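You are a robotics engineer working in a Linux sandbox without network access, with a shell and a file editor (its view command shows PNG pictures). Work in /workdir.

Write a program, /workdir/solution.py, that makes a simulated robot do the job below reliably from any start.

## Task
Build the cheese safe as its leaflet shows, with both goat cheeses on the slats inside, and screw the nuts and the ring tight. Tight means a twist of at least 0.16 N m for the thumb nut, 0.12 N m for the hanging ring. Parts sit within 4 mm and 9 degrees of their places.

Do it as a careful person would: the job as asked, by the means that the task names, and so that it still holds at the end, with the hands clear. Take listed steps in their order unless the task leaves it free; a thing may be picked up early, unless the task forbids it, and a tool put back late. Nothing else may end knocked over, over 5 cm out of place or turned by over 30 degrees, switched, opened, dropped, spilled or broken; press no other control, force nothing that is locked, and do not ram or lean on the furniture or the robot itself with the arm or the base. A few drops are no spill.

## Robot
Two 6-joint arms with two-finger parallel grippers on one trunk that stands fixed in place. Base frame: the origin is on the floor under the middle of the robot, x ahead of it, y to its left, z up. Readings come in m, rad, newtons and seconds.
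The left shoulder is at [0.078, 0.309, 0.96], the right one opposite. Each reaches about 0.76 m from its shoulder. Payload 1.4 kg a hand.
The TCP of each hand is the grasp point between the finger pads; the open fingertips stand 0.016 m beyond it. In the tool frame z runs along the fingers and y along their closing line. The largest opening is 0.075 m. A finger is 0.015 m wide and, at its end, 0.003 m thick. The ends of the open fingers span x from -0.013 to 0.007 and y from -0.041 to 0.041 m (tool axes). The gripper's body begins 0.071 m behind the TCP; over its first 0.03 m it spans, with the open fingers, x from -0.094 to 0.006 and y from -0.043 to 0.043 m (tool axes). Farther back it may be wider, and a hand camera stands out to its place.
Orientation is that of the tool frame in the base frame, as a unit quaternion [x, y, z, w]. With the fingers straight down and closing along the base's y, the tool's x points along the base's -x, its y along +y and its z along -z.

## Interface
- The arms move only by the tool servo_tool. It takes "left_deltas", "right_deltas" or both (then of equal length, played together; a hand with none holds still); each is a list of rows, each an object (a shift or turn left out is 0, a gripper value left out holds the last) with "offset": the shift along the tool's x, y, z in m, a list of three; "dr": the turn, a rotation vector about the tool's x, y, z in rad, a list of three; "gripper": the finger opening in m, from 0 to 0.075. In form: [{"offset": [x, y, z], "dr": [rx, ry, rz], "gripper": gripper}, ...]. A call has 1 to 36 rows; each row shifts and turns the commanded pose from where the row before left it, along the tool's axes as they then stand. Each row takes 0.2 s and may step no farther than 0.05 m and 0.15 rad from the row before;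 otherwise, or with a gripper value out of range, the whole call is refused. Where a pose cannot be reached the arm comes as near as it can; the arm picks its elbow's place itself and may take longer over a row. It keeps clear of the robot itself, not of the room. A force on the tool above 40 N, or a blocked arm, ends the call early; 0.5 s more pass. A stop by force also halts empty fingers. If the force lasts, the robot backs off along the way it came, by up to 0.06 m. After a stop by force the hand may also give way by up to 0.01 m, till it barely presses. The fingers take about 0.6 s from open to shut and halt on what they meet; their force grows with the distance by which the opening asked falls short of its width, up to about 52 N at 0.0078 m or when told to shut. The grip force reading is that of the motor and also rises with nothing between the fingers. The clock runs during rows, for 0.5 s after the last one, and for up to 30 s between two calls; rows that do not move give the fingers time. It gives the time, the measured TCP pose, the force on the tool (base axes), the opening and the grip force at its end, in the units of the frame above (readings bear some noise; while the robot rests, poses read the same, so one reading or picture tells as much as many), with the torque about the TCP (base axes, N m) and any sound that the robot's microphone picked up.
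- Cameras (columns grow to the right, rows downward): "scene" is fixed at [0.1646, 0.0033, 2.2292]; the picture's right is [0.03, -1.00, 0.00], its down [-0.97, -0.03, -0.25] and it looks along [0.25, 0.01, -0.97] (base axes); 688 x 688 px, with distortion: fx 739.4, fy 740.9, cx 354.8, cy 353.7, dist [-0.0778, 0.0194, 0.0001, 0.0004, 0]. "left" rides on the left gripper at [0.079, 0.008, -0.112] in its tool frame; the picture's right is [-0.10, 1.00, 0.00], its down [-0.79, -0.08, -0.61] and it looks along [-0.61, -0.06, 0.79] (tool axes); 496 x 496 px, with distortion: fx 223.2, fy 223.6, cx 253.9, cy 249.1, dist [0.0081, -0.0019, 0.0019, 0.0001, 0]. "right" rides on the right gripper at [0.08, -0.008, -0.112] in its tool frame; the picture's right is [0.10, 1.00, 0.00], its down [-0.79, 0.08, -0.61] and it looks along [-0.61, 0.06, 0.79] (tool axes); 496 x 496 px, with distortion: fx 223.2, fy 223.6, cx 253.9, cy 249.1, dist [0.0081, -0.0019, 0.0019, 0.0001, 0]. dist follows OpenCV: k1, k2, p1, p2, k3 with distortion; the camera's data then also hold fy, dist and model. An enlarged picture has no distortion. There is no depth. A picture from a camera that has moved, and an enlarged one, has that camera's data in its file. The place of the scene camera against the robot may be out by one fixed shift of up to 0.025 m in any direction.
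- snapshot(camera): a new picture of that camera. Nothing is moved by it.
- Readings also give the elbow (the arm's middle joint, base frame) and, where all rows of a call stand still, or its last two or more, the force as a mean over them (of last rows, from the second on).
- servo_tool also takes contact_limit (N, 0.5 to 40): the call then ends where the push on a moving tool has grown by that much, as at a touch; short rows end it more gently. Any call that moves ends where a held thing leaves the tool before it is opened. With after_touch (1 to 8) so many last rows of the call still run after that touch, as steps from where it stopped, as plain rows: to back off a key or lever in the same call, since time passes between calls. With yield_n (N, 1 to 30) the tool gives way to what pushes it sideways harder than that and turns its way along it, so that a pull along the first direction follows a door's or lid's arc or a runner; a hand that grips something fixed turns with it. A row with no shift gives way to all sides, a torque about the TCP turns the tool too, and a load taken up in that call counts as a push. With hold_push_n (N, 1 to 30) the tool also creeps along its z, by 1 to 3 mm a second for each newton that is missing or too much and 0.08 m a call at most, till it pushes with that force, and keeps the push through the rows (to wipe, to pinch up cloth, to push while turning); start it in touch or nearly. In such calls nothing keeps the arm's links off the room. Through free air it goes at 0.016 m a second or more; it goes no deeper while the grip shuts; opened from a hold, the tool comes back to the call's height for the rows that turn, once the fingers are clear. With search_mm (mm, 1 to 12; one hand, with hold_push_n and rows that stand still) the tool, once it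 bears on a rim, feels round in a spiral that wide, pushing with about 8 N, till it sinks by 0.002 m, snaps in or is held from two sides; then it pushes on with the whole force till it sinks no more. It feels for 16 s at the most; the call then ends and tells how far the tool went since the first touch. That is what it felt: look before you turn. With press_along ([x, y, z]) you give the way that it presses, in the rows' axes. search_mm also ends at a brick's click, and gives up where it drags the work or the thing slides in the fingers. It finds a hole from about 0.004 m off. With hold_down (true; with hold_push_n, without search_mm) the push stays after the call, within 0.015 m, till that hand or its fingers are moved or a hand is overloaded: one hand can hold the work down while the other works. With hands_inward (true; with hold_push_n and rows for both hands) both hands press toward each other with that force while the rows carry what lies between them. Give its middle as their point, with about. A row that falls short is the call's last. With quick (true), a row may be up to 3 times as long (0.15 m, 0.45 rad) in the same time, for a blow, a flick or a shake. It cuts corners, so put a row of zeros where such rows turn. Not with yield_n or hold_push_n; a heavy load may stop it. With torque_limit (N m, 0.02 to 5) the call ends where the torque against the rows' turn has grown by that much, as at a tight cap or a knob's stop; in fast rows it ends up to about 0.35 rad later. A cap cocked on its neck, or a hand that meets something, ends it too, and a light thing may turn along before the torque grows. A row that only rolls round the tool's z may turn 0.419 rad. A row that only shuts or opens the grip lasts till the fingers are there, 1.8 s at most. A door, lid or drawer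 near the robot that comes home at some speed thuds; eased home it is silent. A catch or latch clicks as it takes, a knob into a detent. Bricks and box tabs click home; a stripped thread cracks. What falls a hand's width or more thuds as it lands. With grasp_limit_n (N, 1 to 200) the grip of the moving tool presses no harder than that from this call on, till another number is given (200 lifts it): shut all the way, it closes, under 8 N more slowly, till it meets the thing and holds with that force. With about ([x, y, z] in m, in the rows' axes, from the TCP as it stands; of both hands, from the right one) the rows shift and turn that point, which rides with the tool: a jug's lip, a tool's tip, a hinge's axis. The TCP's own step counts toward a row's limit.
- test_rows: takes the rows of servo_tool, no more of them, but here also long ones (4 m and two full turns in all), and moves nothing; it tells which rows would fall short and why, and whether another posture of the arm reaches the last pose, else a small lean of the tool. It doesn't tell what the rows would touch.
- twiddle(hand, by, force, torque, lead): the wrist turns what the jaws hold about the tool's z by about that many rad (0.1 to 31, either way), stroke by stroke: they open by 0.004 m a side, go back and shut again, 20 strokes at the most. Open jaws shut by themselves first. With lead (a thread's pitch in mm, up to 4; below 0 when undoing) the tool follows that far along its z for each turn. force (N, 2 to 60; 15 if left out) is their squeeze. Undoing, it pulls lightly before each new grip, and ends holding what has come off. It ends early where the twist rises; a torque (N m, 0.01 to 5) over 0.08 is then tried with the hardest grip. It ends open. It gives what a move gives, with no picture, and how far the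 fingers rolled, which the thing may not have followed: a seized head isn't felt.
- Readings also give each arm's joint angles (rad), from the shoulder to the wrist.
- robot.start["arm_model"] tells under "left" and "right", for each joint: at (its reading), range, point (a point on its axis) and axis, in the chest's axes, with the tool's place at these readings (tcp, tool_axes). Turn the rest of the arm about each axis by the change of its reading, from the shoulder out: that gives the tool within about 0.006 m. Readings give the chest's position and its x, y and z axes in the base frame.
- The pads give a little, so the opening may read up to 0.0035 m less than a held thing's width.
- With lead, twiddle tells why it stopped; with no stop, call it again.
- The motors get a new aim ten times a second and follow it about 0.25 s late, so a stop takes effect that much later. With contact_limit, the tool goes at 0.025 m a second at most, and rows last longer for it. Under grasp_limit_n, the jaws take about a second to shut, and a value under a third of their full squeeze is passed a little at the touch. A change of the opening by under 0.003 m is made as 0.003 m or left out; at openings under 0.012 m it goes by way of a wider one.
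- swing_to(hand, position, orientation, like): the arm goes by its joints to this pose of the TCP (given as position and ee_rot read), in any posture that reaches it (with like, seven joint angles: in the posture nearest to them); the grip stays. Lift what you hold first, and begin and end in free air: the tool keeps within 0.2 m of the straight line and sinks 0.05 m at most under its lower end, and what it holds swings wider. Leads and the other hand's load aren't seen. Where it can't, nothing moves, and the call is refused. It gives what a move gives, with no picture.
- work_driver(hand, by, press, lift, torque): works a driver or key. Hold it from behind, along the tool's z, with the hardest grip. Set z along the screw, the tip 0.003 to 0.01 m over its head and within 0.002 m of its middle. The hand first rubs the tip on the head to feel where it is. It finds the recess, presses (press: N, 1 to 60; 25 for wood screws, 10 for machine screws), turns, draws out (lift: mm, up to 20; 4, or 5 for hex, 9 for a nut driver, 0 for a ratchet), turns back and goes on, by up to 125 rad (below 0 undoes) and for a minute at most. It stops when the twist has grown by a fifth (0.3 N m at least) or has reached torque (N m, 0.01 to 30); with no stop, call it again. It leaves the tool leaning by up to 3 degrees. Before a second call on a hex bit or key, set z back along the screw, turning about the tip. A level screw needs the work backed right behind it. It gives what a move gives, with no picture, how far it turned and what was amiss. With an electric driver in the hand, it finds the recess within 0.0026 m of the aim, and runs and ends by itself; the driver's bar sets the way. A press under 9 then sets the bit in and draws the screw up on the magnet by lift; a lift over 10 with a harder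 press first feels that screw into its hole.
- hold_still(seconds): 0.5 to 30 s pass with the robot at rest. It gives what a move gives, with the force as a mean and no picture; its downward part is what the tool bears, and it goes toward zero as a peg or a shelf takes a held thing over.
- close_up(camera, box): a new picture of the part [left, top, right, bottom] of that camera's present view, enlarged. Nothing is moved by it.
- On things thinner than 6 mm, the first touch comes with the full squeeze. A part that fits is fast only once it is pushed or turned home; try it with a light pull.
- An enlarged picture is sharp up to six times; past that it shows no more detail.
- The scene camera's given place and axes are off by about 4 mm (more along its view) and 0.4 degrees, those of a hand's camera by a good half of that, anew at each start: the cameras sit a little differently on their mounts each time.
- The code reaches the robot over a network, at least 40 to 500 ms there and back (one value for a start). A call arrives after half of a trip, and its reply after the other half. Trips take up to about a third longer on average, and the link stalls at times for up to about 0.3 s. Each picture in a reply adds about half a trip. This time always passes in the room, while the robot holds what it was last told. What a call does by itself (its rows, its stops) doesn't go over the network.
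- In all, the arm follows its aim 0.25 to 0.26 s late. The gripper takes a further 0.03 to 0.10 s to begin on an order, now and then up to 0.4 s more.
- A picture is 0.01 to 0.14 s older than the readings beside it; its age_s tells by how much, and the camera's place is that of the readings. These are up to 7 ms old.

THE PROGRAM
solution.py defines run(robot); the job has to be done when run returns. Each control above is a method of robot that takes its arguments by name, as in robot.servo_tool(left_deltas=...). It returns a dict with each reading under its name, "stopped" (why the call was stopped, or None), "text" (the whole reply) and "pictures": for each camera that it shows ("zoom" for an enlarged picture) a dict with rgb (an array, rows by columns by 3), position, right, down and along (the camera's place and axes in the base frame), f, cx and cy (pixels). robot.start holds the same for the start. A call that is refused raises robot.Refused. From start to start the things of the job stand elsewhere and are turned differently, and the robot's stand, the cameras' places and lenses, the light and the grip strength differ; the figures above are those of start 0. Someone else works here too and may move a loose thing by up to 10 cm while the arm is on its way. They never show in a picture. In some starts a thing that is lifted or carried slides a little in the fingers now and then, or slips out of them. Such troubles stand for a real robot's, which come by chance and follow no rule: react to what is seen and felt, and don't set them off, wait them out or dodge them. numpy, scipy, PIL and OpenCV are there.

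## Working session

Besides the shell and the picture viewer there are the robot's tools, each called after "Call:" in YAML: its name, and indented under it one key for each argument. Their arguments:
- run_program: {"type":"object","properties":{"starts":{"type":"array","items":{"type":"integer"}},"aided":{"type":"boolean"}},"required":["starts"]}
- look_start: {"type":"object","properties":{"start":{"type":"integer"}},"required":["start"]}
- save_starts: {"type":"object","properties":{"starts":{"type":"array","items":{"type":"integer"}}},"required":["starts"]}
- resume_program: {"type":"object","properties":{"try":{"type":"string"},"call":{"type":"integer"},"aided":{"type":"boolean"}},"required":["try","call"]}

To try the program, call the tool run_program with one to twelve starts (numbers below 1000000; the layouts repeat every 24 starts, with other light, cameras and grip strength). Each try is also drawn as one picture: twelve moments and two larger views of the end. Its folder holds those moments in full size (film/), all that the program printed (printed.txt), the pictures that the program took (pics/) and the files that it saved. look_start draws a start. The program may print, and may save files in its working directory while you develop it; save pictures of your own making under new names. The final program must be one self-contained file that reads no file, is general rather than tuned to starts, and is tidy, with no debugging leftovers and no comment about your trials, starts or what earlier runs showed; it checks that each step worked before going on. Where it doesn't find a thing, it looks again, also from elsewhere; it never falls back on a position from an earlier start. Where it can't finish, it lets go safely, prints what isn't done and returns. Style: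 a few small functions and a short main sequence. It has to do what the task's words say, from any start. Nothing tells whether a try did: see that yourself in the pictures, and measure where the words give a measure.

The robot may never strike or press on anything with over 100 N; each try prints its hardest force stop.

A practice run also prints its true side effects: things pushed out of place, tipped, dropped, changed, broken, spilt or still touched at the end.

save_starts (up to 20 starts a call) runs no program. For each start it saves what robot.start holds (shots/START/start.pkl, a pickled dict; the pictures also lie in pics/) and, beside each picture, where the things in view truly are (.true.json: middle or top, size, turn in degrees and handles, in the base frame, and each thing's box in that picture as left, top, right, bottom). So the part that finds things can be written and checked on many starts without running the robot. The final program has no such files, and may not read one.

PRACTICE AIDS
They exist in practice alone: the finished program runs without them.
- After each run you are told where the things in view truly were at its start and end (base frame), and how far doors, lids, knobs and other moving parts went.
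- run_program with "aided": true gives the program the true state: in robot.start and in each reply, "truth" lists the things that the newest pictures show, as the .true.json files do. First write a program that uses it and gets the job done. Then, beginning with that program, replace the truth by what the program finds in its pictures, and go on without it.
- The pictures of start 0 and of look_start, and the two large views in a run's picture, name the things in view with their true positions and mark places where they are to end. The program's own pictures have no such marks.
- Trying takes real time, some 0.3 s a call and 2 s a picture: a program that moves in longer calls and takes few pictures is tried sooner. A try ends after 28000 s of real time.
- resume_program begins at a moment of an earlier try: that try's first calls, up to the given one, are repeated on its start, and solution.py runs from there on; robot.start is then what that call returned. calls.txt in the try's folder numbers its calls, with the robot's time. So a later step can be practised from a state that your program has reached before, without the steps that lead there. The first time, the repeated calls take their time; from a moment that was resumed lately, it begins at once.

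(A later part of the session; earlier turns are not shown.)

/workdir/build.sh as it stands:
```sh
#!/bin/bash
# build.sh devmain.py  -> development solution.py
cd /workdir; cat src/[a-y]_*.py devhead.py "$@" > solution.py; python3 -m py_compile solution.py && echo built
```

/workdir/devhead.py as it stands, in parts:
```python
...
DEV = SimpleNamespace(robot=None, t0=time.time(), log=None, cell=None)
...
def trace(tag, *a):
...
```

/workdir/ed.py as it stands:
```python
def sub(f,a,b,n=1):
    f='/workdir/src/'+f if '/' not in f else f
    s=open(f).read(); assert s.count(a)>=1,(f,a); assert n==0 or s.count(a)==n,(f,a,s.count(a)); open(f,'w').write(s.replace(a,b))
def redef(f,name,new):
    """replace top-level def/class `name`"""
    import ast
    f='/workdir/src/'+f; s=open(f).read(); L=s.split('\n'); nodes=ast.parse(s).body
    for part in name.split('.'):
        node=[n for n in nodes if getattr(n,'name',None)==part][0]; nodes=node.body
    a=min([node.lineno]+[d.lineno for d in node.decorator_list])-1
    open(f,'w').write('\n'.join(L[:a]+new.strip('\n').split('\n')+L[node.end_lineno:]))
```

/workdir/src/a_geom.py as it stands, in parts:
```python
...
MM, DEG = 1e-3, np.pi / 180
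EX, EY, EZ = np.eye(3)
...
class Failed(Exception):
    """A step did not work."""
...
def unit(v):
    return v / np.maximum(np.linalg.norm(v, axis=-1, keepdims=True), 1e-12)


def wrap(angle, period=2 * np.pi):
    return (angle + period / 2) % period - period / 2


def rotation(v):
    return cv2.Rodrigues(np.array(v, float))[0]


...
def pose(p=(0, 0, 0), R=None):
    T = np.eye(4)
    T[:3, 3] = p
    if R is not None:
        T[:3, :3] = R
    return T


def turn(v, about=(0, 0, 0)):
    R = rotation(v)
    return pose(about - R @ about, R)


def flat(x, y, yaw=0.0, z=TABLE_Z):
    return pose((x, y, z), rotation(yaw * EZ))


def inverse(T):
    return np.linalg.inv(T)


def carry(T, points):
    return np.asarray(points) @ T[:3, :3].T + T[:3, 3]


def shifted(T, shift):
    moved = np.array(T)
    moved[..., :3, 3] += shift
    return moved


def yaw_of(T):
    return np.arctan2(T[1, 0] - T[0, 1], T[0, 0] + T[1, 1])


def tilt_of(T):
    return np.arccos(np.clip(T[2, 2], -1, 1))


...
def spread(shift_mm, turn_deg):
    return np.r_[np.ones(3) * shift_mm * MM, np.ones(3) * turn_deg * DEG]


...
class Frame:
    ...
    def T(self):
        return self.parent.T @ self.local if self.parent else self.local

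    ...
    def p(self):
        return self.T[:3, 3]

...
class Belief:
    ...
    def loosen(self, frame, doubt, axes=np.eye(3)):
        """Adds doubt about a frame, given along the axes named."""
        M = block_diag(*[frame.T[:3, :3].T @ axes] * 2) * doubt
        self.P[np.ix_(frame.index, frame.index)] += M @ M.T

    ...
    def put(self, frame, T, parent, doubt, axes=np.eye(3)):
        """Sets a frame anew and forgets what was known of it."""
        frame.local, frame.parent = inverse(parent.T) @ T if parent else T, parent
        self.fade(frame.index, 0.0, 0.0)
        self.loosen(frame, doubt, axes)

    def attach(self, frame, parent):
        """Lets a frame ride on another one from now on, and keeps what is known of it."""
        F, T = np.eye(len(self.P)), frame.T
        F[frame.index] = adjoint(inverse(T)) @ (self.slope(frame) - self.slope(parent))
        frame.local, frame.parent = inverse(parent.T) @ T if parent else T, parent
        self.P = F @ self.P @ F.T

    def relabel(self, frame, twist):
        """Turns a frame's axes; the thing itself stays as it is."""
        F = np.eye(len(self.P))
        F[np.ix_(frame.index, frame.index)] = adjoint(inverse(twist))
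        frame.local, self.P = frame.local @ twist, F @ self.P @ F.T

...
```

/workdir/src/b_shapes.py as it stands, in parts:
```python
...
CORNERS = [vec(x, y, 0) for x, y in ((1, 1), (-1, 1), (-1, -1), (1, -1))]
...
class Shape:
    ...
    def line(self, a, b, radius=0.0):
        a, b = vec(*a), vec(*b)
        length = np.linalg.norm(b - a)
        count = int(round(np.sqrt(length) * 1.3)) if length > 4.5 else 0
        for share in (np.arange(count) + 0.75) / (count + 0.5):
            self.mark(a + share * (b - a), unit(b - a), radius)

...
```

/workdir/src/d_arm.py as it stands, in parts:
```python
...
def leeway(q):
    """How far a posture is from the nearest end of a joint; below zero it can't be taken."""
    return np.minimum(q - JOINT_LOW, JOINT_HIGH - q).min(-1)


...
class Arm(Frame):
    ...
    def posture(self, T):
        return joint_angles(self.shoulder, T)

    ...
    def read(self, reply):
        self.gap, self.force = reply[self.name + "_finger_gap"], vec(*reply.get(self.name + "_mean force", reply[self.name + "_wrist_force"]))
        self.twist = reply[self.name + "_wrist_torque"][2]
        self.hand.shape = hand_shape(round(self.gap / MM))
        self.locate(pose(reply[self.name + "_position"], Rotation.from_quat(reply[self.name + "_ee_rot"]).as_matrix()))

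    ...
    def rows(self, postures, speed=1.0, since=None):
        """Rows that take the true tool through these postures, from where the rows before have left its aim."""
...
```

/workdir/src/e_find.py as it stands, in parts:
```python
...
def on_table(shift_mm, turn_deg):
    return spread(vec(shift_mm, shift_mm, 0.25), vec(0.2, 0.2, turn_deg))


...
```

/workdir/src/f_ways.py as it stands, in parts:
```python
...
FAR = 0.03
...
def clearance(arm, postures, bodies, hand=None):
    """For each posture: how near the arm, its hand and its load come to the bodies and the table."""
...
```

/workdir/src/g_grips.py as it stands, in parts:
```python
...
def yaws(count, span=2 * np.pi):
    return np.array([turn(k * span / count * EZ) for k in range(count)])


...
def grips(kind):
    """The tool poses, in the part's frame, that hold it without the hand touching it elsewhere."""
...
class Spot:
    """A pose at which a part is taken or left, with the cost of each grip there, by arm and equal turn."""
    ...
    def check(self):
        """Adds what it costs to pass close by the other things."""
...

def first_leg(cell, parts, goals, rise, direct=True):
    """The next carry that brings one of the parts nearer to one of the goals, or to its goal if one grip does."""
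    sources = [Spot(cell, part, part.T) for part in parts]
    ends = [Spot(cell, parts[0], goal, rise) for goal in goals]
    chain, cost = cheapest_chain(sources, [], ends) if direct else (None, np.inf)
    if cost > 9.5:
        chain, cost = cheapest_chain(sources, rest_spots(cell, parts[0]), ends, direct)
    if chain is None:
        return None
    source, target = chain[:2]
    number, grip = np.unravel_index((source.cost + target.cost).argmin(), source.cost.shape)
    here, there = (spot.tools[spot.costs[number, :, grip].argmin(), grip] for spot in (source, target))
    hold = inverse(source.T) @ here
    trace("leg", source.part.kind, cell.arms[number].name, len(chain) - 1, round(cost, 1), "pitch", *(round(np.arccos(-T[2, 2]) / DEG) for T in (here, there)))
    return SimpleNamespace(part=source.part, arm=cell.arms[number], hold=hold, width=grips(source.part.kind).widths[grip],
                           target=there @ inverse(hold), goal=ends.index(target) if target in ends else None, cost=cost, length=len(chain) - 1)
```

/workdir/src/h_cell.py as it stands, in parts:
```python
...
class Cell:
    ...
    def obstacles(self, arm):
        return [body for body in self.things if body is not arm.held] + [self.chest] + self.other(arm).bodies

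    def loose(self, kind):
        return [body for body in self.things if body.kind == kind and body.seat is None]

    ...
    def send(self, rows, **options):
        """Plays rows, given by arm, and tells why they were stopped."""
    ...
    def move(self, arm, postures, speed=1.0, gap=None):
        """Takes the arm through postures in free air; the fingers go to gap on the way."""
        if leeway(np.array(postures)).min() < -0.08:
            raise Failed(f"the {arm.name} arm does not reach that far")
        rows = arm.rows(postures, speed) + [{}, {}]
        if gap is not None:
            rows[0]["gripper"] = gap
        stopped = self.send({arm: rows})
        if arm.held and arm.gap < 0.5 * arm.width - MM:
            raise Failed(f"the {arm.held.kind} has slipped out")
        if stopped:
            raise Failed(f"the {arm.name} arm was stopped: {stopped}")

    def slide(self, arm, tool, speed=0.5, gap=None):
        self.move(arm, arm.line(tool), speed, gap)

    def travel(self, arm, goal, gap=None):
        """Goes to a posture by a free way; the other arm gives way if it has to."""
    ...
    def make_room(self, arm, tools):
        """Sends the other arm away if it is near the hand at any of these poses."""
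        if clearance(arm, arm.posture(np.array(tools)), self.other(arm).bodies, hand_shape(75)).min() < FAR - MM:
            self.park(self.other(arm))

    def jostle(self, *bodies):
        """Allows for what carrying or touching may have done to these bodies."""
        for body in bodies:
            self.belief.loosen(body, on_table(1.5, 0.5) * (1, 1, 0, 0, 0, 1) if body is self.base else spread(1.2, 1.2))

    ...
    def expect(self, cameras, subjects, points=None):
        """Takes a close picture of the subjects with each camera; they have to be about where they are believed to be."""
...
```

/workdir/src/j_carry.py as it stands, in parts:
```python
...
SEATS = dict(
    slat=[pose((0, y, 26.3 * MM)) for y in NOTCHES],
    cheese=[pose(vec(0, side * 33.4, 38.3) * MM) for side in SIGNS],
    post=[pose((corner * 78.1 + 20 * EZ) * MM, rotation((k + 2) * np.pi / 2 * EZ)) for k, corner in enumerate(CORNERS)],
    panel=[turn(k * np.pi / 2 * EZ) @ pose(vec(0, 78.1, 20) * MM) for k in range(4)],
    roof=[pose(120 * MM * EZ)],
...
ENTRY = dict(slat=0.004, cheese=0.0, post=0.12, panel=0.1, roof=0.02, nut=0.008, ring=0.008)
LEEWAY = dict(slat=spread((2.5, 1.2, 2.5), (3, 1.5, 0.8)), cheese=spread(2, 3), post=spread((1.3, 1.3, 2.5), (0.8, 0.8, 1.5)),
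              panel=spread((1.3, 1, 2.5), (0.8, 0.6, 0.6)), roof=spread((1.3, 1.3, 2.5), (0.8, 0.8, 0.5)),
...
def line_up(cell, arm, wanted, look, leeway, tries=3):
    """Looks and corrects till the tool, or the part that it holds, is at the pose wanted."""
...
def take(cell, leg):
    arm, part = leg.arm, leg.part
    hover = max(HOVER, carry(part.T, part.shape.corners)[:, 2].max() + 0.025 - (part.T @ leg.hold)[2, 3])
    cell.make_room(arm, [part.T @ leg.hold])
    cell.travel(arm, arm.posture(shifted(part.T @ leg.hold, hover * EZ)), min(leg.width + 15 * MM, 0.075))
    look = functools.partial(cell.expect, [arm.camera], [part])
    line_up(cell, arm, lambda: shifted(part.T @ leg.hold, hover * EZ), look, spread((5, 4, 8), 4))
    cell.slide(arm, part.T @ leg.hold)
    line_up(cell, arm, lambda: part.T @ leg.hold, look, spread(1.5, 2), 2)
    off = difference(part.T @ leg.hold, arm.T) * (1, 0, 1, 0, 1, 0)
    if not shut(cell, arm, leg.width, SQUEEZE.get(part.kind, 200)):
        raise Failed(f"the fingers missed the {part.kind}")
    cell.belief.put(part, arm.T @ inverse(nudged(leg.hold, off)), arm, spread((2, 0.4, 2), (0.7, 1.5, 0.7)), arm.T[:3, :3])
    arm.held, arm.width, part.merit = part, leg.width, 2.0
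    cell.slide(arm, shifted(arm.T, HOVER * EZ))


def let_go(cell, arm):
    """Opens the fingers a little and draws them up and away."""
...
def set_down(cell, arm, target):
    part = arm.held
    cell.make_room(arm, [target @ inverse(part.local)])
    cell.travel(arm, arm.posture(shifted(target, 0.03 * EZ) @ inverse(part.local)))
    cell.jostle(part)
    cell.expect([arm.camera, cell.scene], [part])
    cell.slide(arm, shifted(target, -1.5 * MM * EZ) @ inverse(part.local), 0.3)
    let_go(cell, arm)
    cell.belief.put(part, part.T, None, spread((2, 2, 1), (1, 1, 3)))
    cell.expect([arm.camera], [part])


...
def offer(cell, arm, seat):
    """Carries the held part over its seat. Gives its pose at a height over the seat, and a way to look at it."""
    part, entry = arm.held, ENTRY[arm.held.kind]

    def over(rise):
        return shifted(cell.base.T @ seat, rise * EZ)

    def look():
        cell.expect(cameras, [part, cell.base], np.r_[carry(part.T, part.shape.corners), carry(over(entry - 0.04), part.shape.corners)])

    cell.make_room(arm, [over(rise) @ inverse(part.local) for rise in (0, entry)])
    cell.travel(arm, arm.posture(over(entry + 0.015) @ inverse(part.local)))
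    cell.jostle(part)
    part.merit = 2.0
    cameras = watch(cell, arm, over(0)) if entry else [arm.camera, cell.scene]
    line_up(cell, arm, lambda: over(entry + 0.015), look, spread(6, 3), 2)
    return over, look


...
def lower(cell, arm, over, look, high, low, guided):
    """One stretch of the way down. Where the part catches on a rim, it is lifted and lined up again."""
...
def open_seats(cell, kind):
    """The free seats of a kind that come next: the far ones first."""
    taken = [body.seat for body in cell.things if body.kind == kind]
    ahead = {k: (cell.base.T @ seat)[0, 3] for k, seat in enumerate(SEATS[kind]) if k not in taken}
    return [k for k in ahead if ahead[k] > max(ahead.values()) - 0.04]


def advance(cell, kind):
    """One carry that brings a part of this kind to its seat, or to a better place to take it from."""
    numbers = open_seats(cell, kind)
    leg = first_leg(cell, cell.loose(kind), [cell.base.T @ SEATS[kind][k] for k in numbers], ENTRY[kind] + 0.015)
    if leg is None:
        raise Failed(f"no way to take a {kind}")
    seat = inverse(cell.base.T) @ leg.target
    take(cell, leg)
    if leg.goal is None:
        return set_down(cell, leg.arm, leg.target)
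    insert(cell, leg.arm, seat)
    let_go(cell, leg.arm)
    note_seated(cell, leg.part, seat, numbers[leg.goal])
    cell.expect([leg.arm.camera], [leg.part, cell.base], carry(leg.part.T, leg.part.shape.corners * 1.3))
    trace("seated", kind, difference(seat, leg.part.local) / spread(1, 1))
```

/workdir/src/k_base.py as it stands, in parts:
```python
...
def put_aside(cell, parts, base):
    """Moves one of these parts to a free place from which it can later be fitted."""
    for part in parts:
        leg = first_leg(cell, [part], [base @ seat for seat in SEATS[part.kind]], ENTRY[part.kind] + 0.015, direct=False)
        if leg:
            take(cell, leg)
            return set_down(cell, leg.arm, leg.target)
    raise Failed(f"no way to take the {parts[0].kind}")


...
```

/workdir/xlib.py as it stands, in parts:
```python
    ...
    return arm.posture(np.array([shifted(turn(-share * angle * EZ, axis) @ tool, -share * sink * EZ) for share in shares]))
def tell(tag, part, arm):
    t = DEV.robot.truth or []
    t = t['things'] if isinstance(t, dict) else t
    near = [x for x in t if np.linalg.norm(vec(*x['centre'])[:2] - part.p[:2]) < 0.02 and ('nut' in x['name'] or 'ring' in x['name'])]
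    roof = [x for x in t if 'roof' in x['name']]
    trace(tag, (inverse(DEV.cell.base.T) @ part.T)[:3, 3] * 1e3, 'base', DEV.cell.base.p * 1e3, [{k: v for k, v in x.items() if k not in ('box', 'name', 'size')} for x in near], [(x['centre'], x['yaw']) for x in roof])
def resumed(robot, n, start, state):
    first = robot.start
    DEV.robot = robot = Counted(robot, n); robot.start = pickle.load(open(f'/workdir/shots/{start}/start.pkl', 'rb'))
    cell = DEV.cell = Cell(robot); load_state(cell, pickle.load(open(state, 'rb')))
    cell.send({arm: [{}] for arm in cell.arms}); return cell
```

```bash
cd /workdir; grep -E "seen|twist|shut|plan|trouble|Error" runs/017_start8/log.txt | sed -E "s/'centre': //g; s/'foot_top_z'.*\]\}\]//; s/'//g; s/seen.*base \[[^]]*\]/seen/" | cut -c1-260 | head -150
```

```text
843 t1645 r425 seen [{[0.517, -0.129, 0.879], yaw: -41.0, tilt: 0,  [([0.439, -0.051, 0.878], -90.0)]
848 t1650 r429 shut 200 57.5 0.035
853 t1654 r433 twist 0.05 turned -0.971 -0.1 -0.062 [stopped in row 2 (right hand): the torque grew by the amount asked; the commanded pose is now the measured one]
858 t1658 r434 open twist -0.028
860 t1660 r435 seen [{[0.517, -0.129, 0.879], yaw: -42.0, tilt: 0,  [([0.439, -0.051, 0.878], -90.0)]
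865 t1665 r440 shut 200 57.6 -0.058
870 t1669 r444 twist 0.1 turned -0.491 -0.04 -0.035 [stopped in row 2 (right hand): the torque grew by the amount asked; the commanded pose is now the measured one]
875 t1673 r445 open twist -0.020
877 t1674 r447 seen [{[0.517, -0.129, 0.879], yaw: -42.0, tilt: 0,  [([0.439, -0.051, 0.878], -90.0)]
882 t1679 r451 shut 200 58 -0.020
887 t1684 r455 twist 0.15 turned -1.28 -0.24 -0.048 [stopped in row 2 (right hand): the torque grew by the amount asked; the commanded pose is now the measured one]
892 t1688 r458 open twist -0.028
894 t1689 r459 seen [{[0.517, -0.129, 0.879], yaw: -44.0, tilt: 0,  [([0.439, -0.051, 0.878], -90.0)]
899 t1694 r463 shut 200 57.7 -0.025
904 t1698 r467 twist 0.2 turned -0.821 -0.11 -0.050 [stopped in row 2 (right hand): the torque grew by the amount asked; the commanded pose is now the measured one]
909 t1703 r469 open twist -0.015
916 t1709 r473 seen [{[0.517, -0.129, 0.879], yaw: -44.0, tilt: 0,  [([0.439, -0.051, 0.878], -90.0)]
921 t1713 r477 shut 200 57.9 -0.020
926 t1718 r480 twist 0.25 turned -0.865 -0.09 -0.075 [stopped in row 3 (right hand): the torque grew by the amount asked; the commanded pose is now the measured one]
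931 t1722 r482 open twist -0.040
933 t1723 r483 seen [{[0.517, -0.129, 0.879], yaw: -45.0, tilt: 0,  [([0.439, -0.051, 0.878], -90.0)]
938 t1728 r487 shut 200 58.3 -0.040
943 t1732 r490 twist 0.3 turned -3.51 -0.07 -0.040 [stopped in row 3 (right hand): the torque grew by the amount asked; the commanded pose is now the measured one]
948 t1737 r492 open twist -0.040
952 t1740 r494 seen [{[0.517, -0.129, 0.879], yaw: -47.0, tilt: 0,  [([0.439, -0.051, 0.878], -90.0)]
957 t1745 r498 shut 200 58.1 -0.055
962 t1751 r503 twist 0.4 turned -11.2 -0.14 -0.057 [stopped in row 6 (right hand): the torque grew by the amount asked; the commanded pose is now the measured one]
967 t1756 r505 open twist -0.020
969 t1757 r506 seen [{[0.517, -0.129, 0.879], yaw: -53.0, tilt: 0,  [([0.439, -0.051, 0.878], -90.0)]
974 t1762 r510 shut 200 58 0.033
979 t1773 r520 twist 0.6 turned -57.8 0.49 0.285 []
984 t1777 r522 open twist 0.070
991 t1785 r527 seen [{[0.516, -0.13, 0.879], yaw: -65.0, tilt: 0,  [([0.439, -0.051, 0.878], -90.0)]
996 t1790 r531 shut 200 58 0.020
1001 t1797 r538 twist None turned -57.6 0.34 0.287 []
1006 t1802 r539 open twist 0.075
1013 t1810 r544 seen [{[0.516, -0.13, 0.879], yaw: -67.0, tilt: 0,  [([0.439, -0.051, 0.878], -90.0)]
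1018 t1814 r549 shut 200 57.8 -0.010
1023 t1822 r556 twist None turned -57.4 0.44 0.288 []
1028 t1826 r558 open twist 0.068
1030 t1829 r560 seen [{[0.516, -0.13, 0.879], yaw: -68.0, tilt: 0,  [([0.438, -0.051, 0.878], -90.0)]
1040 t1849 r572 seen [{[0.36, 0.026, 0.879], yaw: -95.0, tilt: 0,  [([0.438, -0.051, 0.878], -90.0)]
1045 t1854 r576 shut 200 57.9 -0.028
1050 t1858 r579 twist 0.05 turned -0.621 -0.09 -0.062 [stopped in row 2 (left hand): the torque grew by the amount asked; the commanded pose is now the measured one]
1055 t1863 r581 open twist -0.010
1057 t1864 r582 seen [{[0.36, 0.026, 0.879], yaw: -96.0, tilt: 0,  [([0.438, -0.051, 0.878], -90.0)]
1062 t1869 r586 shut 200 58.2 -0.033
1067 t1873 r589 twist 0.1 turned -0.984 -0.11 -0.088 [stopped in row 2 (left hand): the torque grew by the amount asked; the commanded pose is now the measured one]
1072 t1878 r591 open twist -0.020
1074 t1879 r592 seen [{[0.36, 0.026, 0.879], yaw: -96.0, tilt: 0,  [([0.438, -0.051, 0.878], -90.0)]
1079 t1884 r596 shut 200 58.3 0.010
1084 t1888 r599 twist 0.15 turned -0.764 -0.12 -0.088 [stopped in row 3 (left hand): the torque grew by the amount asked; the commanded pose is now the measured one]
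1089 t1893 r600 open twist -0.033
1091 t1894 r602 seen [{[0.36, 0.026, 0.879], yaw: -97.0, tilt: 0,  [([0.438, -0.051, 0.878], -90.0)]
1096 t1899 r605 shut 200 57.9 -0.033
1101 t1903 r609 twist 0.2 turned -1.46 -0.07 -0.087 [stopped in row 3 (left hand): the torque grew by the amount asked; the commanded pose is now the measured one]
1106 t1907 r610 open twist -0.030
1108 t1908 r611 seen [{[0.36, 0.026, 0.879], yaw: -97.0, tilt: 0,  [([0.438, -0.051, 0.878], -90.0)]
1113 t1914 r615 shut 200 58.4 0.030
1118 t1918 r618 twist 0.25 turned -1.09 -0.06 -0.043 [stopped in row 3 (left hand): the torque grew by the amount asked; the commanded pose is now the measured one]
1123 t1922 r619 open twist -0.017
1125 t1924 r621 seen [{[0.36, 0.026, 0.879], yaw: -98.0, tilt: 0,  [([0.438, -0.051, 0.878], -90.0)]
1130 t1929 r624 shut 200 58.4 0.000
1135 t1933 r627 twist 0.3 turned -2.3 -0.04 -0.062 [stopped in row 3 (left hand): the torque grew by the amount asked; the commanded pose is now the measured one]
1140 t1937 r629 open twist -0.042
1144 t1940 r631 seen [{[0.36, 0.027, 0.879], yaw: -100.0, tilt: 0,  [([0.439, -0.051, 0.878], -90.0)]
1149 t1945 r635 shut 200 58.1 0.025
1154 t1950 r639 twist 0.4 turned -7.62 -0.05 0.003 [stopped in row 4 (left hand): the torque grew by the amount asked; the commanded pose is now the measured one]
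1159 t1955 r641 open twist -0.005
1163 t1958 r643 seen [{[0.362, 0.028, 0.879], yaw: -106.0, tilt: 0,  [([0.44, -0.05, 0.878], -91.0)]
1168 t1963 r647 shut 200 58.6 0.020
1173 t1973 r657 twist 0.6 turned -56.8 0.54 0.435 []
1178 t1977 r658 open twist 0.043
1182 t1982 r661 seen [{[0.365, 0.031, 0.879], yaw: -117.0, tilt: 0,  [([0.441, -0.049, 0.878], -92.0)]
1187 t1987 r665 shut 200 58.2 -0.020
1192 t1995 r672 twist None turned -56.3 0.57 0.450 []
1197 t2000 r673 open twist 0.050
1201 t2004 r676 seen [{[0.365, 0.031, 0.879], yaw: -119.0, tilt: 0,  [([0.441, -0.049, 0.878], -92.0)]
1206 t2009 r680 shut 200 58 -0.013
1211 t2017 r686 twist None turned -56.1 0.51 0.438 []
1216 t2022 r688 open twist 0.045
1218 t2024 r690 seen [{[0.365, 0.031, 0.879], yaw: -121.0, tilt: 0,  [([0.441, -0.049, 0.878], -92.0)]
```

```bash
cd /workdir
cat > src/l_screw.py <<'P'
# ---------------------------------------------------------------- screwing

LEAD = MM / (2 * np.pi)
HEADINGS = 48
# The width across which a part is turned, and the turn after which it can be taken in the same way again.
KNURL = dict(nut=(24 * MM, 1e-6), ring=(35.5 * MM, np.pi / 2))
TIGHT = dict(nut=0.16, ring=0.12)


def turning_room(cell, part, T):
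    """The tool poses on a part at its thread, and by arm, heading and grip how far each can turn clockwise."""
    spot = Spot(cell, part, T, 0.008, turns=yaws(HEADINGS))
    spot.check()
    free = spot.costs - grips(part.kind).costs / 2 - 0.5 * (1 + spot.tools[..., 2, 2]) < 2.2
    return spot.tools, (np.cumprod([np.roll(free, k, 1) for k in range(HEADINGS)], 0).sum(0) - 1) * 2 * np.pi / HEADINGS


def axis_of(cell, part):
    return cell.base.T @ pose((inverse(cell.base.T) @ part.T)[:3, 3])


def swing(cell, arm, axis, tool, angle, speed=1.0, gap=None, **options):
    """Turns the tool clockwise about an upright axis, sinking as the thread does. Tells why it was stopped."""
    shares = np.linspace(0, 1, int(abs(angle) / (0.122 * speed)) + 2)[1:]
    tools = [shifted(turn(-share * angle * EZ, axis[:3, 3]) @ tool, -share * angle * LEAD * EZ) for share in shares]
    return cell.send({arm: [dict(gripper=gap)] * (gap is not None) + arm.rows(arm.posture(np.array(tools))) + [{}, {}]}, **options)


def plan_strokes(cell, part, near):
    """The arm, the first hold and the span of the longest stroke; the arm that is near has the advantage."""
    axis, ways = axis_of(cell, part), grips(part.kind)
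    tools, room = turning_room(cell, part, axis)
    worth = np.minimum(room, 3.6) - 0.3 * ways.costs + 0.5 * np.array([arm is near for arm in cell.arms])[:, None, None]
    number, heading, grip = np.unravel_index(np.where(np.isclose(ways.widths, KNURL[part.kind][0]), worth + 0.01 * room, -9).argmax(), room.shape)
    if room[number, heading, grip] < KNURL[part.kind][1] + 0.3:
        raise Failed(f"no room to turn the {part.kind}")
    trace("strokes", cell.arms[number].name, room[number, heading, grip] / DEG, "pitch", np.arccos(-tools[heading, grip][2, 2]) / DEG)
    return SimpleNamespace(part=part, arm=cell.arms[number], hold=inverse(axis) @ tools[heading, grip], span=room[number, heading, grip],
                           gap=KNURL[part.kind][0] + 13 * MM, done=None)


def reach_back(cell, plan):
    """Brings the open fingers round the part, as far back in the stroke as they can take it."""
    arm, part = plan.arm, plan.part

    def skip():
        closing = inverse(part.T) @ axis_of(cell, part) @ plan.hold
        return np.arctan2(closing[1, 1], closing[0, 1]) % KNURL[part.kind][1]

    def look():
        cell.expect([arm.camera], [part, cell.base], carry(part.T, part.shape.middle + 0.035 * np.array(CORNERS)))

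    def wanted():
        return axis_of(cell, part) @ turn(-(done + wrap(skip() - done, KNURL[part.kind][1])) * EZ) @ plan.hold

    done = skip()
    if plan.done is None:
        cell.make_room(arm, [wanted() @ np.eye(4), axis_of(cell, part) @ turn(-plan.span * EZ) @ plan.hold])
        cell.travel(arm, arm.posture(shifted(wanted(), part.shape.high[2] * EZ + 0.012 * EZ)), plan.gap)
        line_up(cell, arm, lambda: shifted(wanted(), part.shape.high[2] * EZ + 0.012 * EZ), look, spread(3, 3), 2)
        cell.slide(arm, wanted())
    elif swing(cell, arm, axis_of(cell, part), axis_of(cell, part) @ turn(-plan.done * EZ) @ plan.hold, done - plan.done, gap=plan.gap):
        raise Failed(f"the {arm.name} arm was stopped")
    cell.jostle(cell.base)
    line_up(cell, arm, wanted, look, spread(1.3, 3), 2)
    plan.done = done


def stroke(cell, plan, force, most=np.inf, speed=1.0, **options):
    """Grips the part and turns it by one stroke. Gives the angle, and whether the twist stopped it."""
    arm, part = plan.arm, plan.part
    reach_back(cell, plan)
    cell.send({arm: [dict(gripper=0.0)]}, grasp_limit_n=force)
    if arm.gap < 3 * MM:
        raise Failed(f"the fingers missed the {part.kind}")
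    before, axis, angle = arm.T, axis_of(cell, part), min(plan.span - plan.done, most)
    stopped = swing(cell, arm, axis, axis @ turn(-plan.done * EZ) @ plan.hold, angle, speed, **options)
    angle += wrap(-yaw_of(arm.T @ inverse(before)) - angle + 1.5) - 1.5
    plan.done += angle
    note_turned(cell, part, angle)
    trace("stroke", part.kind, force, angle / DEG, "twist", arm.twist, "height", part.local[2, 3] * 1e3, (stopped or "")[:30])
    return angle, bool(stopped)


def note_turned(cell, part, angle):
    sink = np.clip(part.local[2, 3] - SEATS[part.kind][part.seat][2, 3], 0, max(angle, 0) * LEAD)
    cell.belief.relabel(part, pose(-sink * EZ, rotation(-angle * EZ)))
    cell.belief.loosen(part, spread((0.15, 0.15, 0.4), (0.2, 0.2, 3)))


def start_thread(cell, arm, seat, number):
    """Sets the held part on its thread and gives it a first turn."""
    part = arm.held
    over, look = offer(cell, arm, seat)
    lower(cell, arm, over, look, 11 * MM, 5 * MM, True)
    tool = over(5 * MM) @ inverse(part.local)
    way = arm.posture(np.array([turn(-angle * EZ, over(0)[:3, 3]) @ tool for angle in np.arange(0, 3.6, 0.1)]))
    others = [body for body in cell.things if body is not part] + [cell.chest]
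    free = (leeway(way) > 0.08) & (clearance(arm, way, others, arm.hand.shape) > MM)
    cell.make_room(arm, arm.tool(way[free]))
    angle = 0.1 * max(np.cumprod(free).sum() - 1, 0)
    swing(cell, arm, over(0), tool, angle)
    trace("started", angle / DEG)
    let_go(cell, arm)
    cell.belief.put(part, over(6 * MM) @ turn(-angle * EZ), cell.base, spread((0.7, 0.7, 1), (1, 1, 4)))
    part.seat = number
    return angle


P
python3 - <<'P'
from ed import *
sub('g_grips.py','''def first_leg(cell, parts, goals, rise, direct=True):
    """The next carry that brings one of the parts nearer to one of the goals, or to its goal if one grip does."""
    sources = [Spot(cell, part, part.T) for part in parts]
    ends = [Spot(cell, parts[0], goal, rise) for goal in goals]
''','''def first_leg(cell, parts, ends, direct=True):
    """The next carry that brings one of the parts nearer to one of the end spots, or there if one grip does."""
    sources = [Spot(cell, part, part.T) for part in parts]
''')
sub('j_carry.py','''    leg = first_leg(cell, cell.loose(kind), [cell.base.T @ SEATS[kind][k] for k in numbers], ENTRY[kind] + 0.015)
''','''    leg = first_leg(cell, cell.loose(kind), [seat_spot(cell, cell.loose(kind)[0], cell.base.T @ SEATS[kind][k]) for k in numbers])
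''')
sub('k_base.py','''first_leg(cell, [part], [base @ seat for seat in SEATS[part.kind]], ENTRY[part.kind] + 0.015, direct=False)''',
'''first_leg(cell, [part], [Spot(cell, part, base @ seat, ABOVE[part.kind]) for seat in SEATS[part.kind]], direct=False)''')
sub('j_carry.py','''LEEWAY = dict(''','''# How far over its seat a part is brought before it is lined up.
ABOVE = dict(slat=0.022, cheese=0.02, post=0.14, panel=0.145, roof=0.04, nut=0.025, ring=0.025)
LEEWAY = dict(''')
sub('j_carry.py','''for rise in (0, entry)])
    cell.travel(arm, arm.posture(over(entry + 0.015) @ inverse(part.local)))''','''for rise in (0, entry)])
    cell.travel(arm, arm.posture(over(ABOVE[part.kind]) @ inverse(part.local)))''')
sub('j_carry.py','''lambda: over(entry + 0.015), look''','''lambda: over(ABOVE[part.kind]), look''')
sub('j_carry.py','''def advance(cell, kind):''','''def seat_spot(cell, part, T):
    """The spot at a seat. On a thread, grips count for more the farther they can turn."""
    if part.kind not in KNURL:
        return Spot(cell, part, T, ABOVE[part.kind])
    spot = Spot(cell, part, T, ABOVE[part.kind], turns=yaws(HEADINGS))
    spot.check()
    room = turning_room(cell, part, T)[1]
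    spot.costs += 4 * np.exp(-room / 1.2) + np.where(room < 0.5, np.inf, 0)
    return spot


def advance(cell, kind):''')
sub('j_carry.py','''    cell.belief.put(part, part.T, None, spread((2, 2, 1), (1, 1, 3)))
''','''    upright = part.kind == "ring" and tilt_of(target) < 0.6
    cell.belief.put(part, flat(*part.p[:2], yaw_of(part.T)) if upright else part.T, None, on_table(3, 10) if upright else spread((2, 2, 1), (1, 1, 3)))
    part.merit = 2.0
''')
s=open('xlib.py').read(); open('xlib.py','w').write(s[s.index('def tell'):])
P
cat > m5.py <<'P'
def run(robot):
    cell = resumed(robot, 831, 8, '/workdir/runs/016_start8/dbg/step831.pkl'); robot = DEV.robot
    try:
        for kind, light in (('nut', 40), ('nut', 10), ('ring', 10)):
            while True:
                numbers = open_seats(cell, kind)
                leg = first_leg(cell, cell.loose(kind), [seat_spot(cell, cell.loose(kind)[0], cell.base.T @ SEATS[kind][k]) for k in numbers])
                seat = inverse(cell.base.T) @ leg.target
                take(cell, leg)
                if leg.goal is not None: break
                set_down(cell, leg.arm, leg.target); trace('step', cell, 'down')
            part = leg.part
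            turned = start_thread(cell, leg.arm, seat, numbers[leg.goal]); trace('step', cell, 'started')
            plan = plan_strokes(cell, part, leg.arm); stops = 0
            while turned < 7.5 * 2 * np.pi and stops < 3:
                late = turned > 4.6 * 2 * np.pi
                angle, stopped = stroke(cell, plan, 200 if late else light, speed=0.6 if late else 1.0, torque_limit=0.3); tell('seen', part, plan.arm)
                turned += angle; stops += stopped and late; trace('turns', turned / 2 / np.pi)
            for _ in range(2):
                stroke(cell, plan, 200, 9 * DEG, 0.4); tell('seen', part, plan.arm)
            reach_back(cell, plan); tell('seen', part, plan.arm)
            cell.slide(plan.arm, shifted(plan.arm.T, 0.05 * EZ)); trace('step', cell, kind)
    except Exception as e:
        trace('trouble', repr(e)); DEV.log.write(traceback.format_exc()); DEV.log.flush()
    trace('end')
P
./build.sh xlib.py m5.py
```

```text
built
```

Call:
resume_program:
  try: "016_start8"
  call: 831
  aided: true

```text
start 8: the program ran to its end; ended at 1684 s after 27 calls; force stops 0; side effects: none; picture: runs/018_start8/film.png
truly, at the start (base frame, m): grooved post middle [0.624, -0.188, 0.79], turned 175.0 degrees; gauze panel middle [0.62, -0.245, 0.793], turned 0.0 degrees; oak slat middle [0.357, 0.279, 0.746], turned 11.0 degrees; grooved post middle [0.5, -0.492, 0.79], turned 69.0 degrees; gauze panel middle [0.62, -0.295, 0.793], turned 0.0 degrees; oak slat middle [0.439, 0.467, 0.746], turned 97.0 degrees; grooved post middle [0.398, -0.162, 0.79], turned -144.0 degrees; gauze panel middle [0.62, -0.345, 0.793], turned 0.0 degrees; oak slat middle [0.502, 0.333, 0.746], turned -84.0 degrees; grooved post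 middle [0.387, -0.232, 0.79], turned 153.0 degrees; gauze panel middle [0.62, -0.395, 0.793], turned 0.0 degrees; oak slat middle [0.461, 0.392, 0.746], turned -111.0 degrees; small goat cheese middle [0.432, 0.229, 0.757], turned -156.0 degrees; small goat cheese middle [0.405, 0.028, 0.757], turned -111.0 degrees; cheese safe roof middle [0.592, 0.2, 0.758], turned -85.0 degrees; thumb nut middle [0.351, 0.184, 0.747], turned 164.0 degrees
truly, at the end (base frame, m): grooved post middle [0.361, 0.025, 0.81], turned -89.0 degrees; gauze panel middle [0.439, -0.129, 0.809], turned 1.0 degrees; oak slat middle [0.438, -0.069, 0.772], turned 90.0 degrees; grooved post middle [0.362, -0.13, 0.81], turned 0.0 degrees; oak slat middle [0.438, -0.035, 0.772], turned 90.0 degrees; grooved post middle [0.517, -0.129, 0.81], turned 89.0 degrees; gauze panel middle [0.361, -0.051, 0.809], turned 90.0 degrees; oak slat middle [0.439, -0.002, 0.772], turned -89.0 degrees; grooved post middle [0.516, 0.026, 0.81], turned -179.0 degrees; gauze panel middle [0.517, -0.051, 0.809], turned 90.0 degrees; oak slat middle [0.438, -0.102, 0.772], turned -89.0 degrees; small goat cheese middle [0.439, -0.085, 0.795], turned 99.0 degrees; cheese safe roof middle [0.439, -0.051, 0.878], turned -90.0 degrees; thumb nut middle [0.36, 0.026, 0.879], turned -95.0 degrees; thumb nut middle [0.517, -0.129, 0.879], turned -41.0 degrees; thumb nut middle [0.448, -0.198, 0.747], turned 154.0 degrees
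858 t1684 r36 trouble Failed('the left arm does not reach that far')
858 t1684 r36 end
```

```bash
cd /workdir; cat > tw.sh <<'E'
#!/bin/bash
grep -E "seen|stroke|start|leg|lowered|trouble|Error|step|crack" runs/$1/log.txt | sed -E "s/'centre': //g; s/'foot_top_z'.*\]\}\]//; s/'//g; s/seen.*base \[[^]]*\]/seen/; s/ t[0-9]+ r[0-9]+//" | awk '/ seen /{$1="";$2="";printf "%s",$0;next}{printf "\n%s",$0}' | cut -c1-200
E
chmod +x tw.sh; ./tw.sh 018_start8; tail -n 12 runs/018_start8/log.txt | cut -c1-200
```

```text
832 leg nut left 1 7 pitch 38 37
856 lowered nut 0.005 [-0.2 -0.4  2.  -1.4 -0.  -0. ] [-3.8  3.2  2.2]
857 started 103
858 trouble Failed(the left arm does not reach that far)
    turned = start_thread(cell, leg.arm, seat, numbers[leg.goal]); trace(step, cell, started)
  File "solution.py", line 1869, in start_thread
    let_go(cell, arm)
    ~~~~~~^^^^^^^^^^^
  File "solution.py", line 1572, in let_go
    cell.slide(arm, shifted(arm.T, hover * EZ))
    ~~~~~~~~~~^^^^^^^^^^^^^^^^^^^^^^^^^^^^^^^^^
  File "solution.py", line 1362, in slide
    self.move(arm, arm.line(tool), speed, gap)
    ~~~~~~~~~^^^^^^^^^^^^^^^^^^^^^^^^^^^^^^^^^
  File "solution.py", line 1351, in move
    raise Failed(f"the {arm.name} arm does not reach that far")
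<run_path>.Failed: the left arm does not reach that far
858 t1684 r36 end 
```

```bash
cd /workdir; python3 - <<'P'
from ed import *
redef('j_carry.py','let_go','''
def draw_back(cell, arm, height):
    """Takes the hand straight up; where the arm is too short for that, at a slant or with a turn."""
    asides, best = [unit(way * (1, 1, 0)) for way in (-arm.T[:3, 2], arm.shoulder - arm.p)], (-np.inf, None)
    for lean, aside, twist in itertools.product((0, 0.4, 0.9), asides, (0, 0.25, -0.25)):
        goal = shifted(turn(twist * EZ, arm.p) @ arm.T, height * (EZ + lean * aside))
        way = arm.line(goal, spacing=0.006)
        room = clearance(arm, way, cell.obstacles(arm)).min() if lean or twist else FAR
        worth = min(leeway(way).min(), 0) + 50 * min(room - MM, 0)
        best = max(best, (worth, goal), key=lambda choice: choice[0])
    cell.slide(arm, best[1])


def let_go(cell, arm):
    """Opens the fingers a little and draws them up and away."""
    part, arm.held = arm.held, None
    cell.belief.attach(part, None)
    cell.send({arm: [dict(gripper=min(arm.gap + 12 * MM, 0.075))]})
    draw_back(cell, arm, max(0.03, carry(part.T, part.shape.corners)[:, 2].max() + 0.03 - arm.p[2]))
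''')
P
sed -i 's/cell.slide(plan.arm, shifted(plan.arm.T, 0.05 \* EZ))/draw_back(cell, plan.arm, 0.04)/' m5.py; ./build.sh xlib.py m5.py
```

```text
built
```

Call:
resume_program:
  try: "016_start8"
  call: 831
  aided: true

```text
start 8: the program ran to its end; ended at 2323 s after 310 calls; force stops 0; side effects: none; picture: runs/019_start8/film.png
truly, at the start (base frame, m): grooved post middle [0.624, -0.188, 0.79], turned 175.0 degrees; gauze panel middle [0.62, -0.245, 0.793], turned 0.0 degrees; oak slat middle [0.357, 0.279, 0.746], turned 11.0 degrees; grooved post middle [0.5, -0.492, 0.79], turned 69.0 degrees; gauze panel middle [0.62, -0.295, 0.793], turned 0.0 degrees; oak slat middle [0.439, 0.467, 0.746], turned 97.0 degrees; grooved post middle [0.398, -0.162, 0.79], turned -144.0 degrees; gauze panel middle [0.62, -0.345, 0.793], turned 0.0 degrees; oak slat middle [0.502, 0.333, 0.746], turned -84.0 degrees; grooved post middle [0.387, -0.232, 0.79], turned 153.0 degrees; gauze panel middle [0.62, -0.395, 0.793], turned 0.0 degrees; oak slat middle [0.461, 0.392, 0.746], turned -111.0 degrees; small goat cheese middle [0.432, 0.229, 0.757], turned -156.0 degrees; small goat cheese middle [0.405, 0.028, 0.757], turned -111.0 degrees; cheese safe roof middle [0.592, 0.2, 0.758], turned -85.0 degrees; thumb nut middle [0.351, 0.184, 0.747], turned 164.0 degrees
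truly, at the end (base frame, m): grooved post middle [0.357, 0.028, 0.81], turned -87.0 degrees; grooved post middle [0.516, -0.123, 0.81], turned 91.0 degrees; grooved post middle [0.512, 0.032, 0.81], turned -178.0 degrees; cheese safe roof middle [0.437, -0.047, 0.878], turned -88.0 degrees; thumb nut middle [0.356, 0.028, 0.879], turned -93.0 degrees; thumb nut middle [0.517, -0.123, 0.879], turned -39.0 degrees; thumb nut middle [0.361, -0.128, 0.879], turned -100.0 degrees; thumb nut middle [0.511, 0.033, 0.879], turned -28.0 degrees; hanging ring middle [0.437, -0.047, 0.92], turned -42.0 degrees; cheese safe floor middle [0.436, -0.047, 0.81], turned -88.0 degrees; cheese safe leaflet middle [0.841, 0.023, 0.873], turned -91.0 degrees
1141 t2323 r505 trouble Failed('the ring is not where it should be')
1141 t2323 r505 end
```

```bash
cd /workdir; ./tw.sh 019_start8; tail -n 12 runs/019_start8/log.txt | cut -c1-200
```

```text
832 leg nut left 1 7 pitch 38 37
856 lowered nut 0.005 [-0.   0.1  2.1 -0.9  0.   0.1] [ 0.2 -1.1  2.2]
857 started 103
859 step started
859 strokes left 135 pitch 44.7
867 stroke nut 40 136 twist 0.03 height 138   [{[0.514, 0.029, 0.884], yaw: 117.0, tilt: 0, [([0.438, -0.05, 0.878], -89.0)]
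873 stroke nut 40 135 twist 0 height 138   [{[0.514, 0.029, 0.884], yaw: -19.0, tilt: 0, [([0.438, -0.049, 0.878], -89.0)]
880 stroke nut 40 135 twist 0.01 height 137   [{[0.514, 0.029, 0.883], yaw: -154.0, tilt: 0, [([0.438, -0.05, 0.878], -89.0)]
886 stroke nut 40 135 twist 0.02 height 137   [{[0.514, 0.029, 0.883], yaw: 72.0, tilt: 0, [([0.438, -0.049, 0.878], -89.0)]
893 stroke nut 40 135 twist -0.05 height 137   [{[0.513, 0.03, 0.883], yaw: -64.0, tilt: 0, [([0.438, -0.049, 0.878], -89.0)]
900 stroke nut 40 135 twist -0.02 height 136   [{[0.512, 0.031, 0.882], yaw: 161.0, tilt: 0, [([0.437, -0.048, 0.878], -88.0)]
907 stroke nut 40 135 twist 0.03 height 136   [{[0.512, 0.032, 0.882], yaw: 26.0, tilt: 0, [([0.437, -0.048, 0.878], -88.0)]
911 stroke nut 40 134 twist 0.02 height 136   [{[0.512, 0.031, 0.882], yaw: -108.0, tilt: 0, [([0.437, -0.048, 0.878], -88.0)]
918 stroke nut 40 135 twist -0.03 height 135   [{[0.512, 0.031, 0.881], yaw: 116.0, tilt: 0, [([0.437, -0.048, 0.878], -88.0)]
922 stroke nut 40 135 twist -0.01 height 135   [{[0.513, 0.031, 0.881], yaw: -19.0, tilt: 0, [([0.437, -0.048, 0.878], -88.0)]
926 stroke nut 40 135 twist 0.08 height 134   [{[0.513, 0.031, 0.88], yaw: -154.0, tilt: 0, [([0.438, -0.048, 0.878], -89.0)]
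930 stroke nut 40 135 twist 0.03 height 134   [{[0.512, 0.032, 0.88], yaw: 71.0, tilt: 0, [([0.437, -0.048, 0.878], -88.0)]
937 stroke nut 200 135 twist -0.02 height 134   [{[0.511, 0.033, 0.88], yaw: -64.0, tilt: 0, [([0.437, -0.047, 0.878], -88.0)]
941 stroke nut 200 135 twist 0 height 133   [{[0.511, 0.033, 0.879], yaw: 161.0, tilt: 0, [([0.437, -0.047, 0.878], -88.0)]
945 stroke nut 200 135 twist 0.04 height 133   [{[0.511, 0.033, 0.879], yaw: 25.0, tilt: 0, [([0.437, -0.047, 0.878], -88.0)]
949 stroke nut 200 50.4 twist -0.1 height 133 stopped in row 13 (left hand):  [{[0.511, 0.033, 0.879], yaw: -24.0, tilt: 0, [([0.437, -0.047, 0.878], -88.0)]
953 stroke nut 200 3.41 twist -0.1 height 133 stopped in row 3 (left hand):   [{[0.511, 0.033, 0.879], yaw: -26.0, tilt: 0, [([0.437, -0.047, 0.878], -88.0)]
957 stroke nut 200 2.53 twist -0.2 height 133 stopped in row 3 (left hand):   [{[0.511, 0.033, 0.879], yaw: -25.0, tilt: 0, [([0.437, -0.047, 0.878], -88.0)]
961 stroke nut 200 8.03 twist 0.17 height 133   [{[0.511, 0.033, 0.879], yaw: -27.0, tilt: 0, [([0.437, -0.047, 0.878], -88.0)]
967 stroke nut 200 7.52 twist 0.05 height 133   [{[0.511, 0.033, 0.879], yaw: -28.0, tilt: 0, [([0.437, -0.047, 0.878], -88.0)]  [{[0.511, 0.033, 0.879], yaw: -28.0, tilt: 0, [([0.437, -0.047, 0.878],
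970 step nut
970 leg nut right 1 5.6 pitch 0 0
996 lowered nut 0.005 [-0.3 -0.   1.8  0.4  1.2  0.2] [1.7 1.5 5.9]
997 started 201
999 step started
999 strokes right 232 pitch 0.346
1007 stroke nut 10 232 twist 0.04 height 138   [{[0.361, -0.128, 0.884], yaw: -142.0, tilt: 0, [([0.437, -0.047, 0.878], -88.0)]
1015 stroke nut 10 232 twist 0.03 height 137   [{[0.361, -0.128, 0.883], yaw: -10.0, tilt: 0, [([0.437, -0.047, 0.878], -88.0)]
1020 stroke nut 10 232 twist 0.04 height 137   [{[0.361, -0.128, 0.882], yaw: 121.0, tilt: 0, [([0.437, -0.047, 0.878], -88.0)]
1028 stroke nut 10 232 twist -0.01 height 136   [{[0.361, -0.128, 0.882], yaw: -110.0, tilt: 0, [([0.437, -0.047, 0.878], -88.0)]
1033 stroke nut 10 232 twist 0.06 height 135   [{[0.361, -0.128, 0.881], yaw: 18.0, tilt: 0, [([0.437, -0.047, 0.878], -88.0)]
1038 stroke nut 10 232 twist 0.05 height 135   [{[0.361, -0.128, 0.881], yaw: 149.0, tilt: 0, [([0.437, -0.047, 0.878], -88.0)]
1043 stroke nut 10 232 twist 0.02 height 134   [{[0.361, -0.128, 0.88], yaw: -78.0, tilt: 0, [([0.437, -0.047, 0.878], -88.0)]
1052 stroke nut 200 232 twist 0.04 height 134   [{[0.361, -0.128, 0.879], yaw: 51.0, tilt: 0, [([0.437, -0.047, 0.878], -88.0)]
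1057 stroke nut 200 145 twist -0.09 height 133 stopped in row 36 (right hand)  [{[0.361, -0.128, 0.879], yaw: -94.0, tilt: 0, [([0.437, -0.047, 0.878], -88.0)]
1061 stroke nut 200 1.76 twist -0.13 height 133 stopped in row 3 (right hand):  [{[0.361, -0.128, 0.879], yaw: -94.0, tilt: 0, [([0.437, -0.047, 0.878], -88.0)]
1068 stroke nut 200 2.52 twist -0.19 height 133 stopped in row 3 (right hand):  [{[0.361, -0.128, 0.879], yaw: -96.0, tilt: 0, [([0.437, -0.047, 0.878], -88.0)]
1075 stroke nut 200 6.65 twist 0.36 height 133   [{[0.361, -0.128, 0.879], yaw: -99.0, tilt: 0, [([0.437, -0.047, 0.878], -88.0)]
1082 stroke nut 200 6.35 twist 0.31 height 133   [{[0.361, -0.128, 0.879], yaw: -100.0, tilt: 0, [([0.437, -0.047, 0.878], -88.0)]  [{[0.361, -0.128, 0.879], yaw: -100.0, tilt: 0, [([0.437, -0.047, 0.
1085 step nut
1085 leg ring right 2 11.3 pitch 1 1
1101 step down
1101 leg ring right 1 8.7 pitch 31 75
1124 lowered ring 0.005 [-0.   1.3  2.3  0.2  0.1 -0.5] [-1.1 -0.2  0.4]
1126 started 51.6
1128 step started
1128 strokes right 150 pitch 60
1138 stroke ring 10 102 twist 0.02 height 151   [{[0.437, -0.047, 0.92], yaw: -42.0, tilt: 0, [([0.437, -0.047, 0.878], -88.0)]
1141 trouble Failed(the ring is not where it should be)
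    angle, stopped = stroke(cell, plan, 200 if late else light, speed=0.6 if late else 1.0, torque_limit=0.3); tell(seen, part, plan.arm)
  File "solution.py", line 1848, in stroke
    line_up(cell, arm, wanted, look, spread(1.3, 3), 2)
    ~~~~~~~^^^^^^^^^^^^^^^^^^^^^^^^^^^^^^^^^^^^^^^^^^^^
  File "solution.py", line 1534, in line_up
    look()
    ~~~~^^
  File "solution.py", line 1827, in look
    cell.expect([arm.camera], [part, cell.base], carry(part.T, part.shape.middle + 0.035 * np.array(CORNERS)))
    ~~~~~~~~~~~^^^^^^^^^^^^^^^^^^^^^^^^^^^^^^^^^^^^^^^^^^^^^^^^^^^^^^^^^^^^^^^^^^^^^^^^^^^^^^^^^^^^^^^^^^^^^^^
  File "solution.py", line 1440, in expect
    raise Failed(f"the {subjects[0].kind} is not where it should be")
<run_path>.Failed: the ring is not where it should be
1141 t2323 r505 end 
```

```bash
cd /workdir; grep -nE "^11(0[1-9]|[1-4][0-9]) " runs/019_start8/log.txt | cut -d: -f2- | cut -c1-140 | grep -v sent; ls runs/019_start8/dbg | grep jpg | tail -22 | tr '\n' ' '
```

```text
1101 t2248 r444 look r ring 1.60
1101 t2248 r444 look r ring 1.60
1101 t2248 r444 step down
1101 t2248 r447 leg ring right 1 8.7 pitch 31 75
1103 t2254 r449 look r ring 1.67
1103 t2254 r449 line up [ 1.3 -1.1  0.3  0.5 -0.  -0. ]
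1105 t2255 r450 look r ring 1.65
1105 t2255 r450 line up [ 0.2  0.6  0.9  0.3 -0.2 -0.1]
1111 t2272 r459 look r+l ring 1.40 base -1.00
1111 t2272 r460 look r+l ring 1.41 base -1.00
1111 t2272 r460 line up [ 0.7  3.9  3.2  0.6 -1.   0.2]
1114 t2275 r463 look r+l ring 1.57 base -1.00
1114 t2275 r463 line up [ 0.2  1.   1.3  0.4 -0.2  0.4]
1117 t2277 r467 look r+l ring 1.54 base -1.00
1117 t2277 r467 line up [-0.3  1.1  1.6  0.4  0.1  0.2]
1120 t2280 r470 look r+l ring 1.56 base -1.00
1120 t2280 r470 line up [-0.3  1.   1.5  0.4  0.1  0.3]
1124 t2286 r477 look r+l ring 1.57 base -1.00
1124 t2286 r477 lowered ring 0.005 [-0.   1.3  2.3  0.2  0.1 -0.5] [-1.1 -0.2  0.4]
1126 t2296 r487 started 51.6
1128 t2299 r488 step started
1128 t2299 r489 strokes right 150 pitch 60
1130 t2304 r491 look r ring 1.54 base -1.00
1130 t2304 r491 line up [2.1 0.7 1.5 3.2 0.1 2. ]
1132 t2306 r492 look r ring 1.42 base -1.00
1132 t2306 r493 look r ring 1.38 base -1.00
1132 t2306 r493 line up [-0.7  1.3  0.8 -0.1  0.1 -0.2]
1134 t2308 r494 look r ring 1.02 base -1.00
1134 t2308 r494 look r ring 1.07 base -1.00
1134 t2308 r494 line up [ 1.4  0.6  1.7 -0.2  0.3 -0.2]
1136 t2310 r495 look r ring 1.03 base -1.00
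1136 t2310 r495 line up [ 0.3  0.7  0.6 -0.2  0.2 -0.3]
1138 t2318 r502 stroke ring 10 102 twist 0.02 height 151 
1138 t2318 r502 seen [  0.4  -0.3 151.3] base [445.2 -45.6 739.8] [{'centre': [0.437, -0.047, 0.92], 'yaw': -42.0, 'tilt': 0, 'foot_top_z': 
1138 t2318 r502 turns 0.426
1140 t2323 r504 look r ring 0.78 base -1.00
1140 t2323 r504 look r ring 0.93 base -1.00
1141 t2323 r505 look r ring 0.62 base -1.00
1141 t2323 r505 look r ring 0.93 base -1.00
1141 t2323 r505 trouble Failed('the ring is not where it should be')
1141 t2323 r505 end 
1097.jpg 1097w.jpg 1101.jpg 1101w.jpg 1103.jpg 1105.jpg 1111.jpg 1111w.jpg 1114.jpg 1117.jpg 1120.jpg 1124.jpg 1130.jpg 1132.jpg 1132w.jpg 1134.jpg 1134w.jpg 1136.jpg 1140.jpg 1140w.jpg 1141.jpg 1141w.jpg 
```

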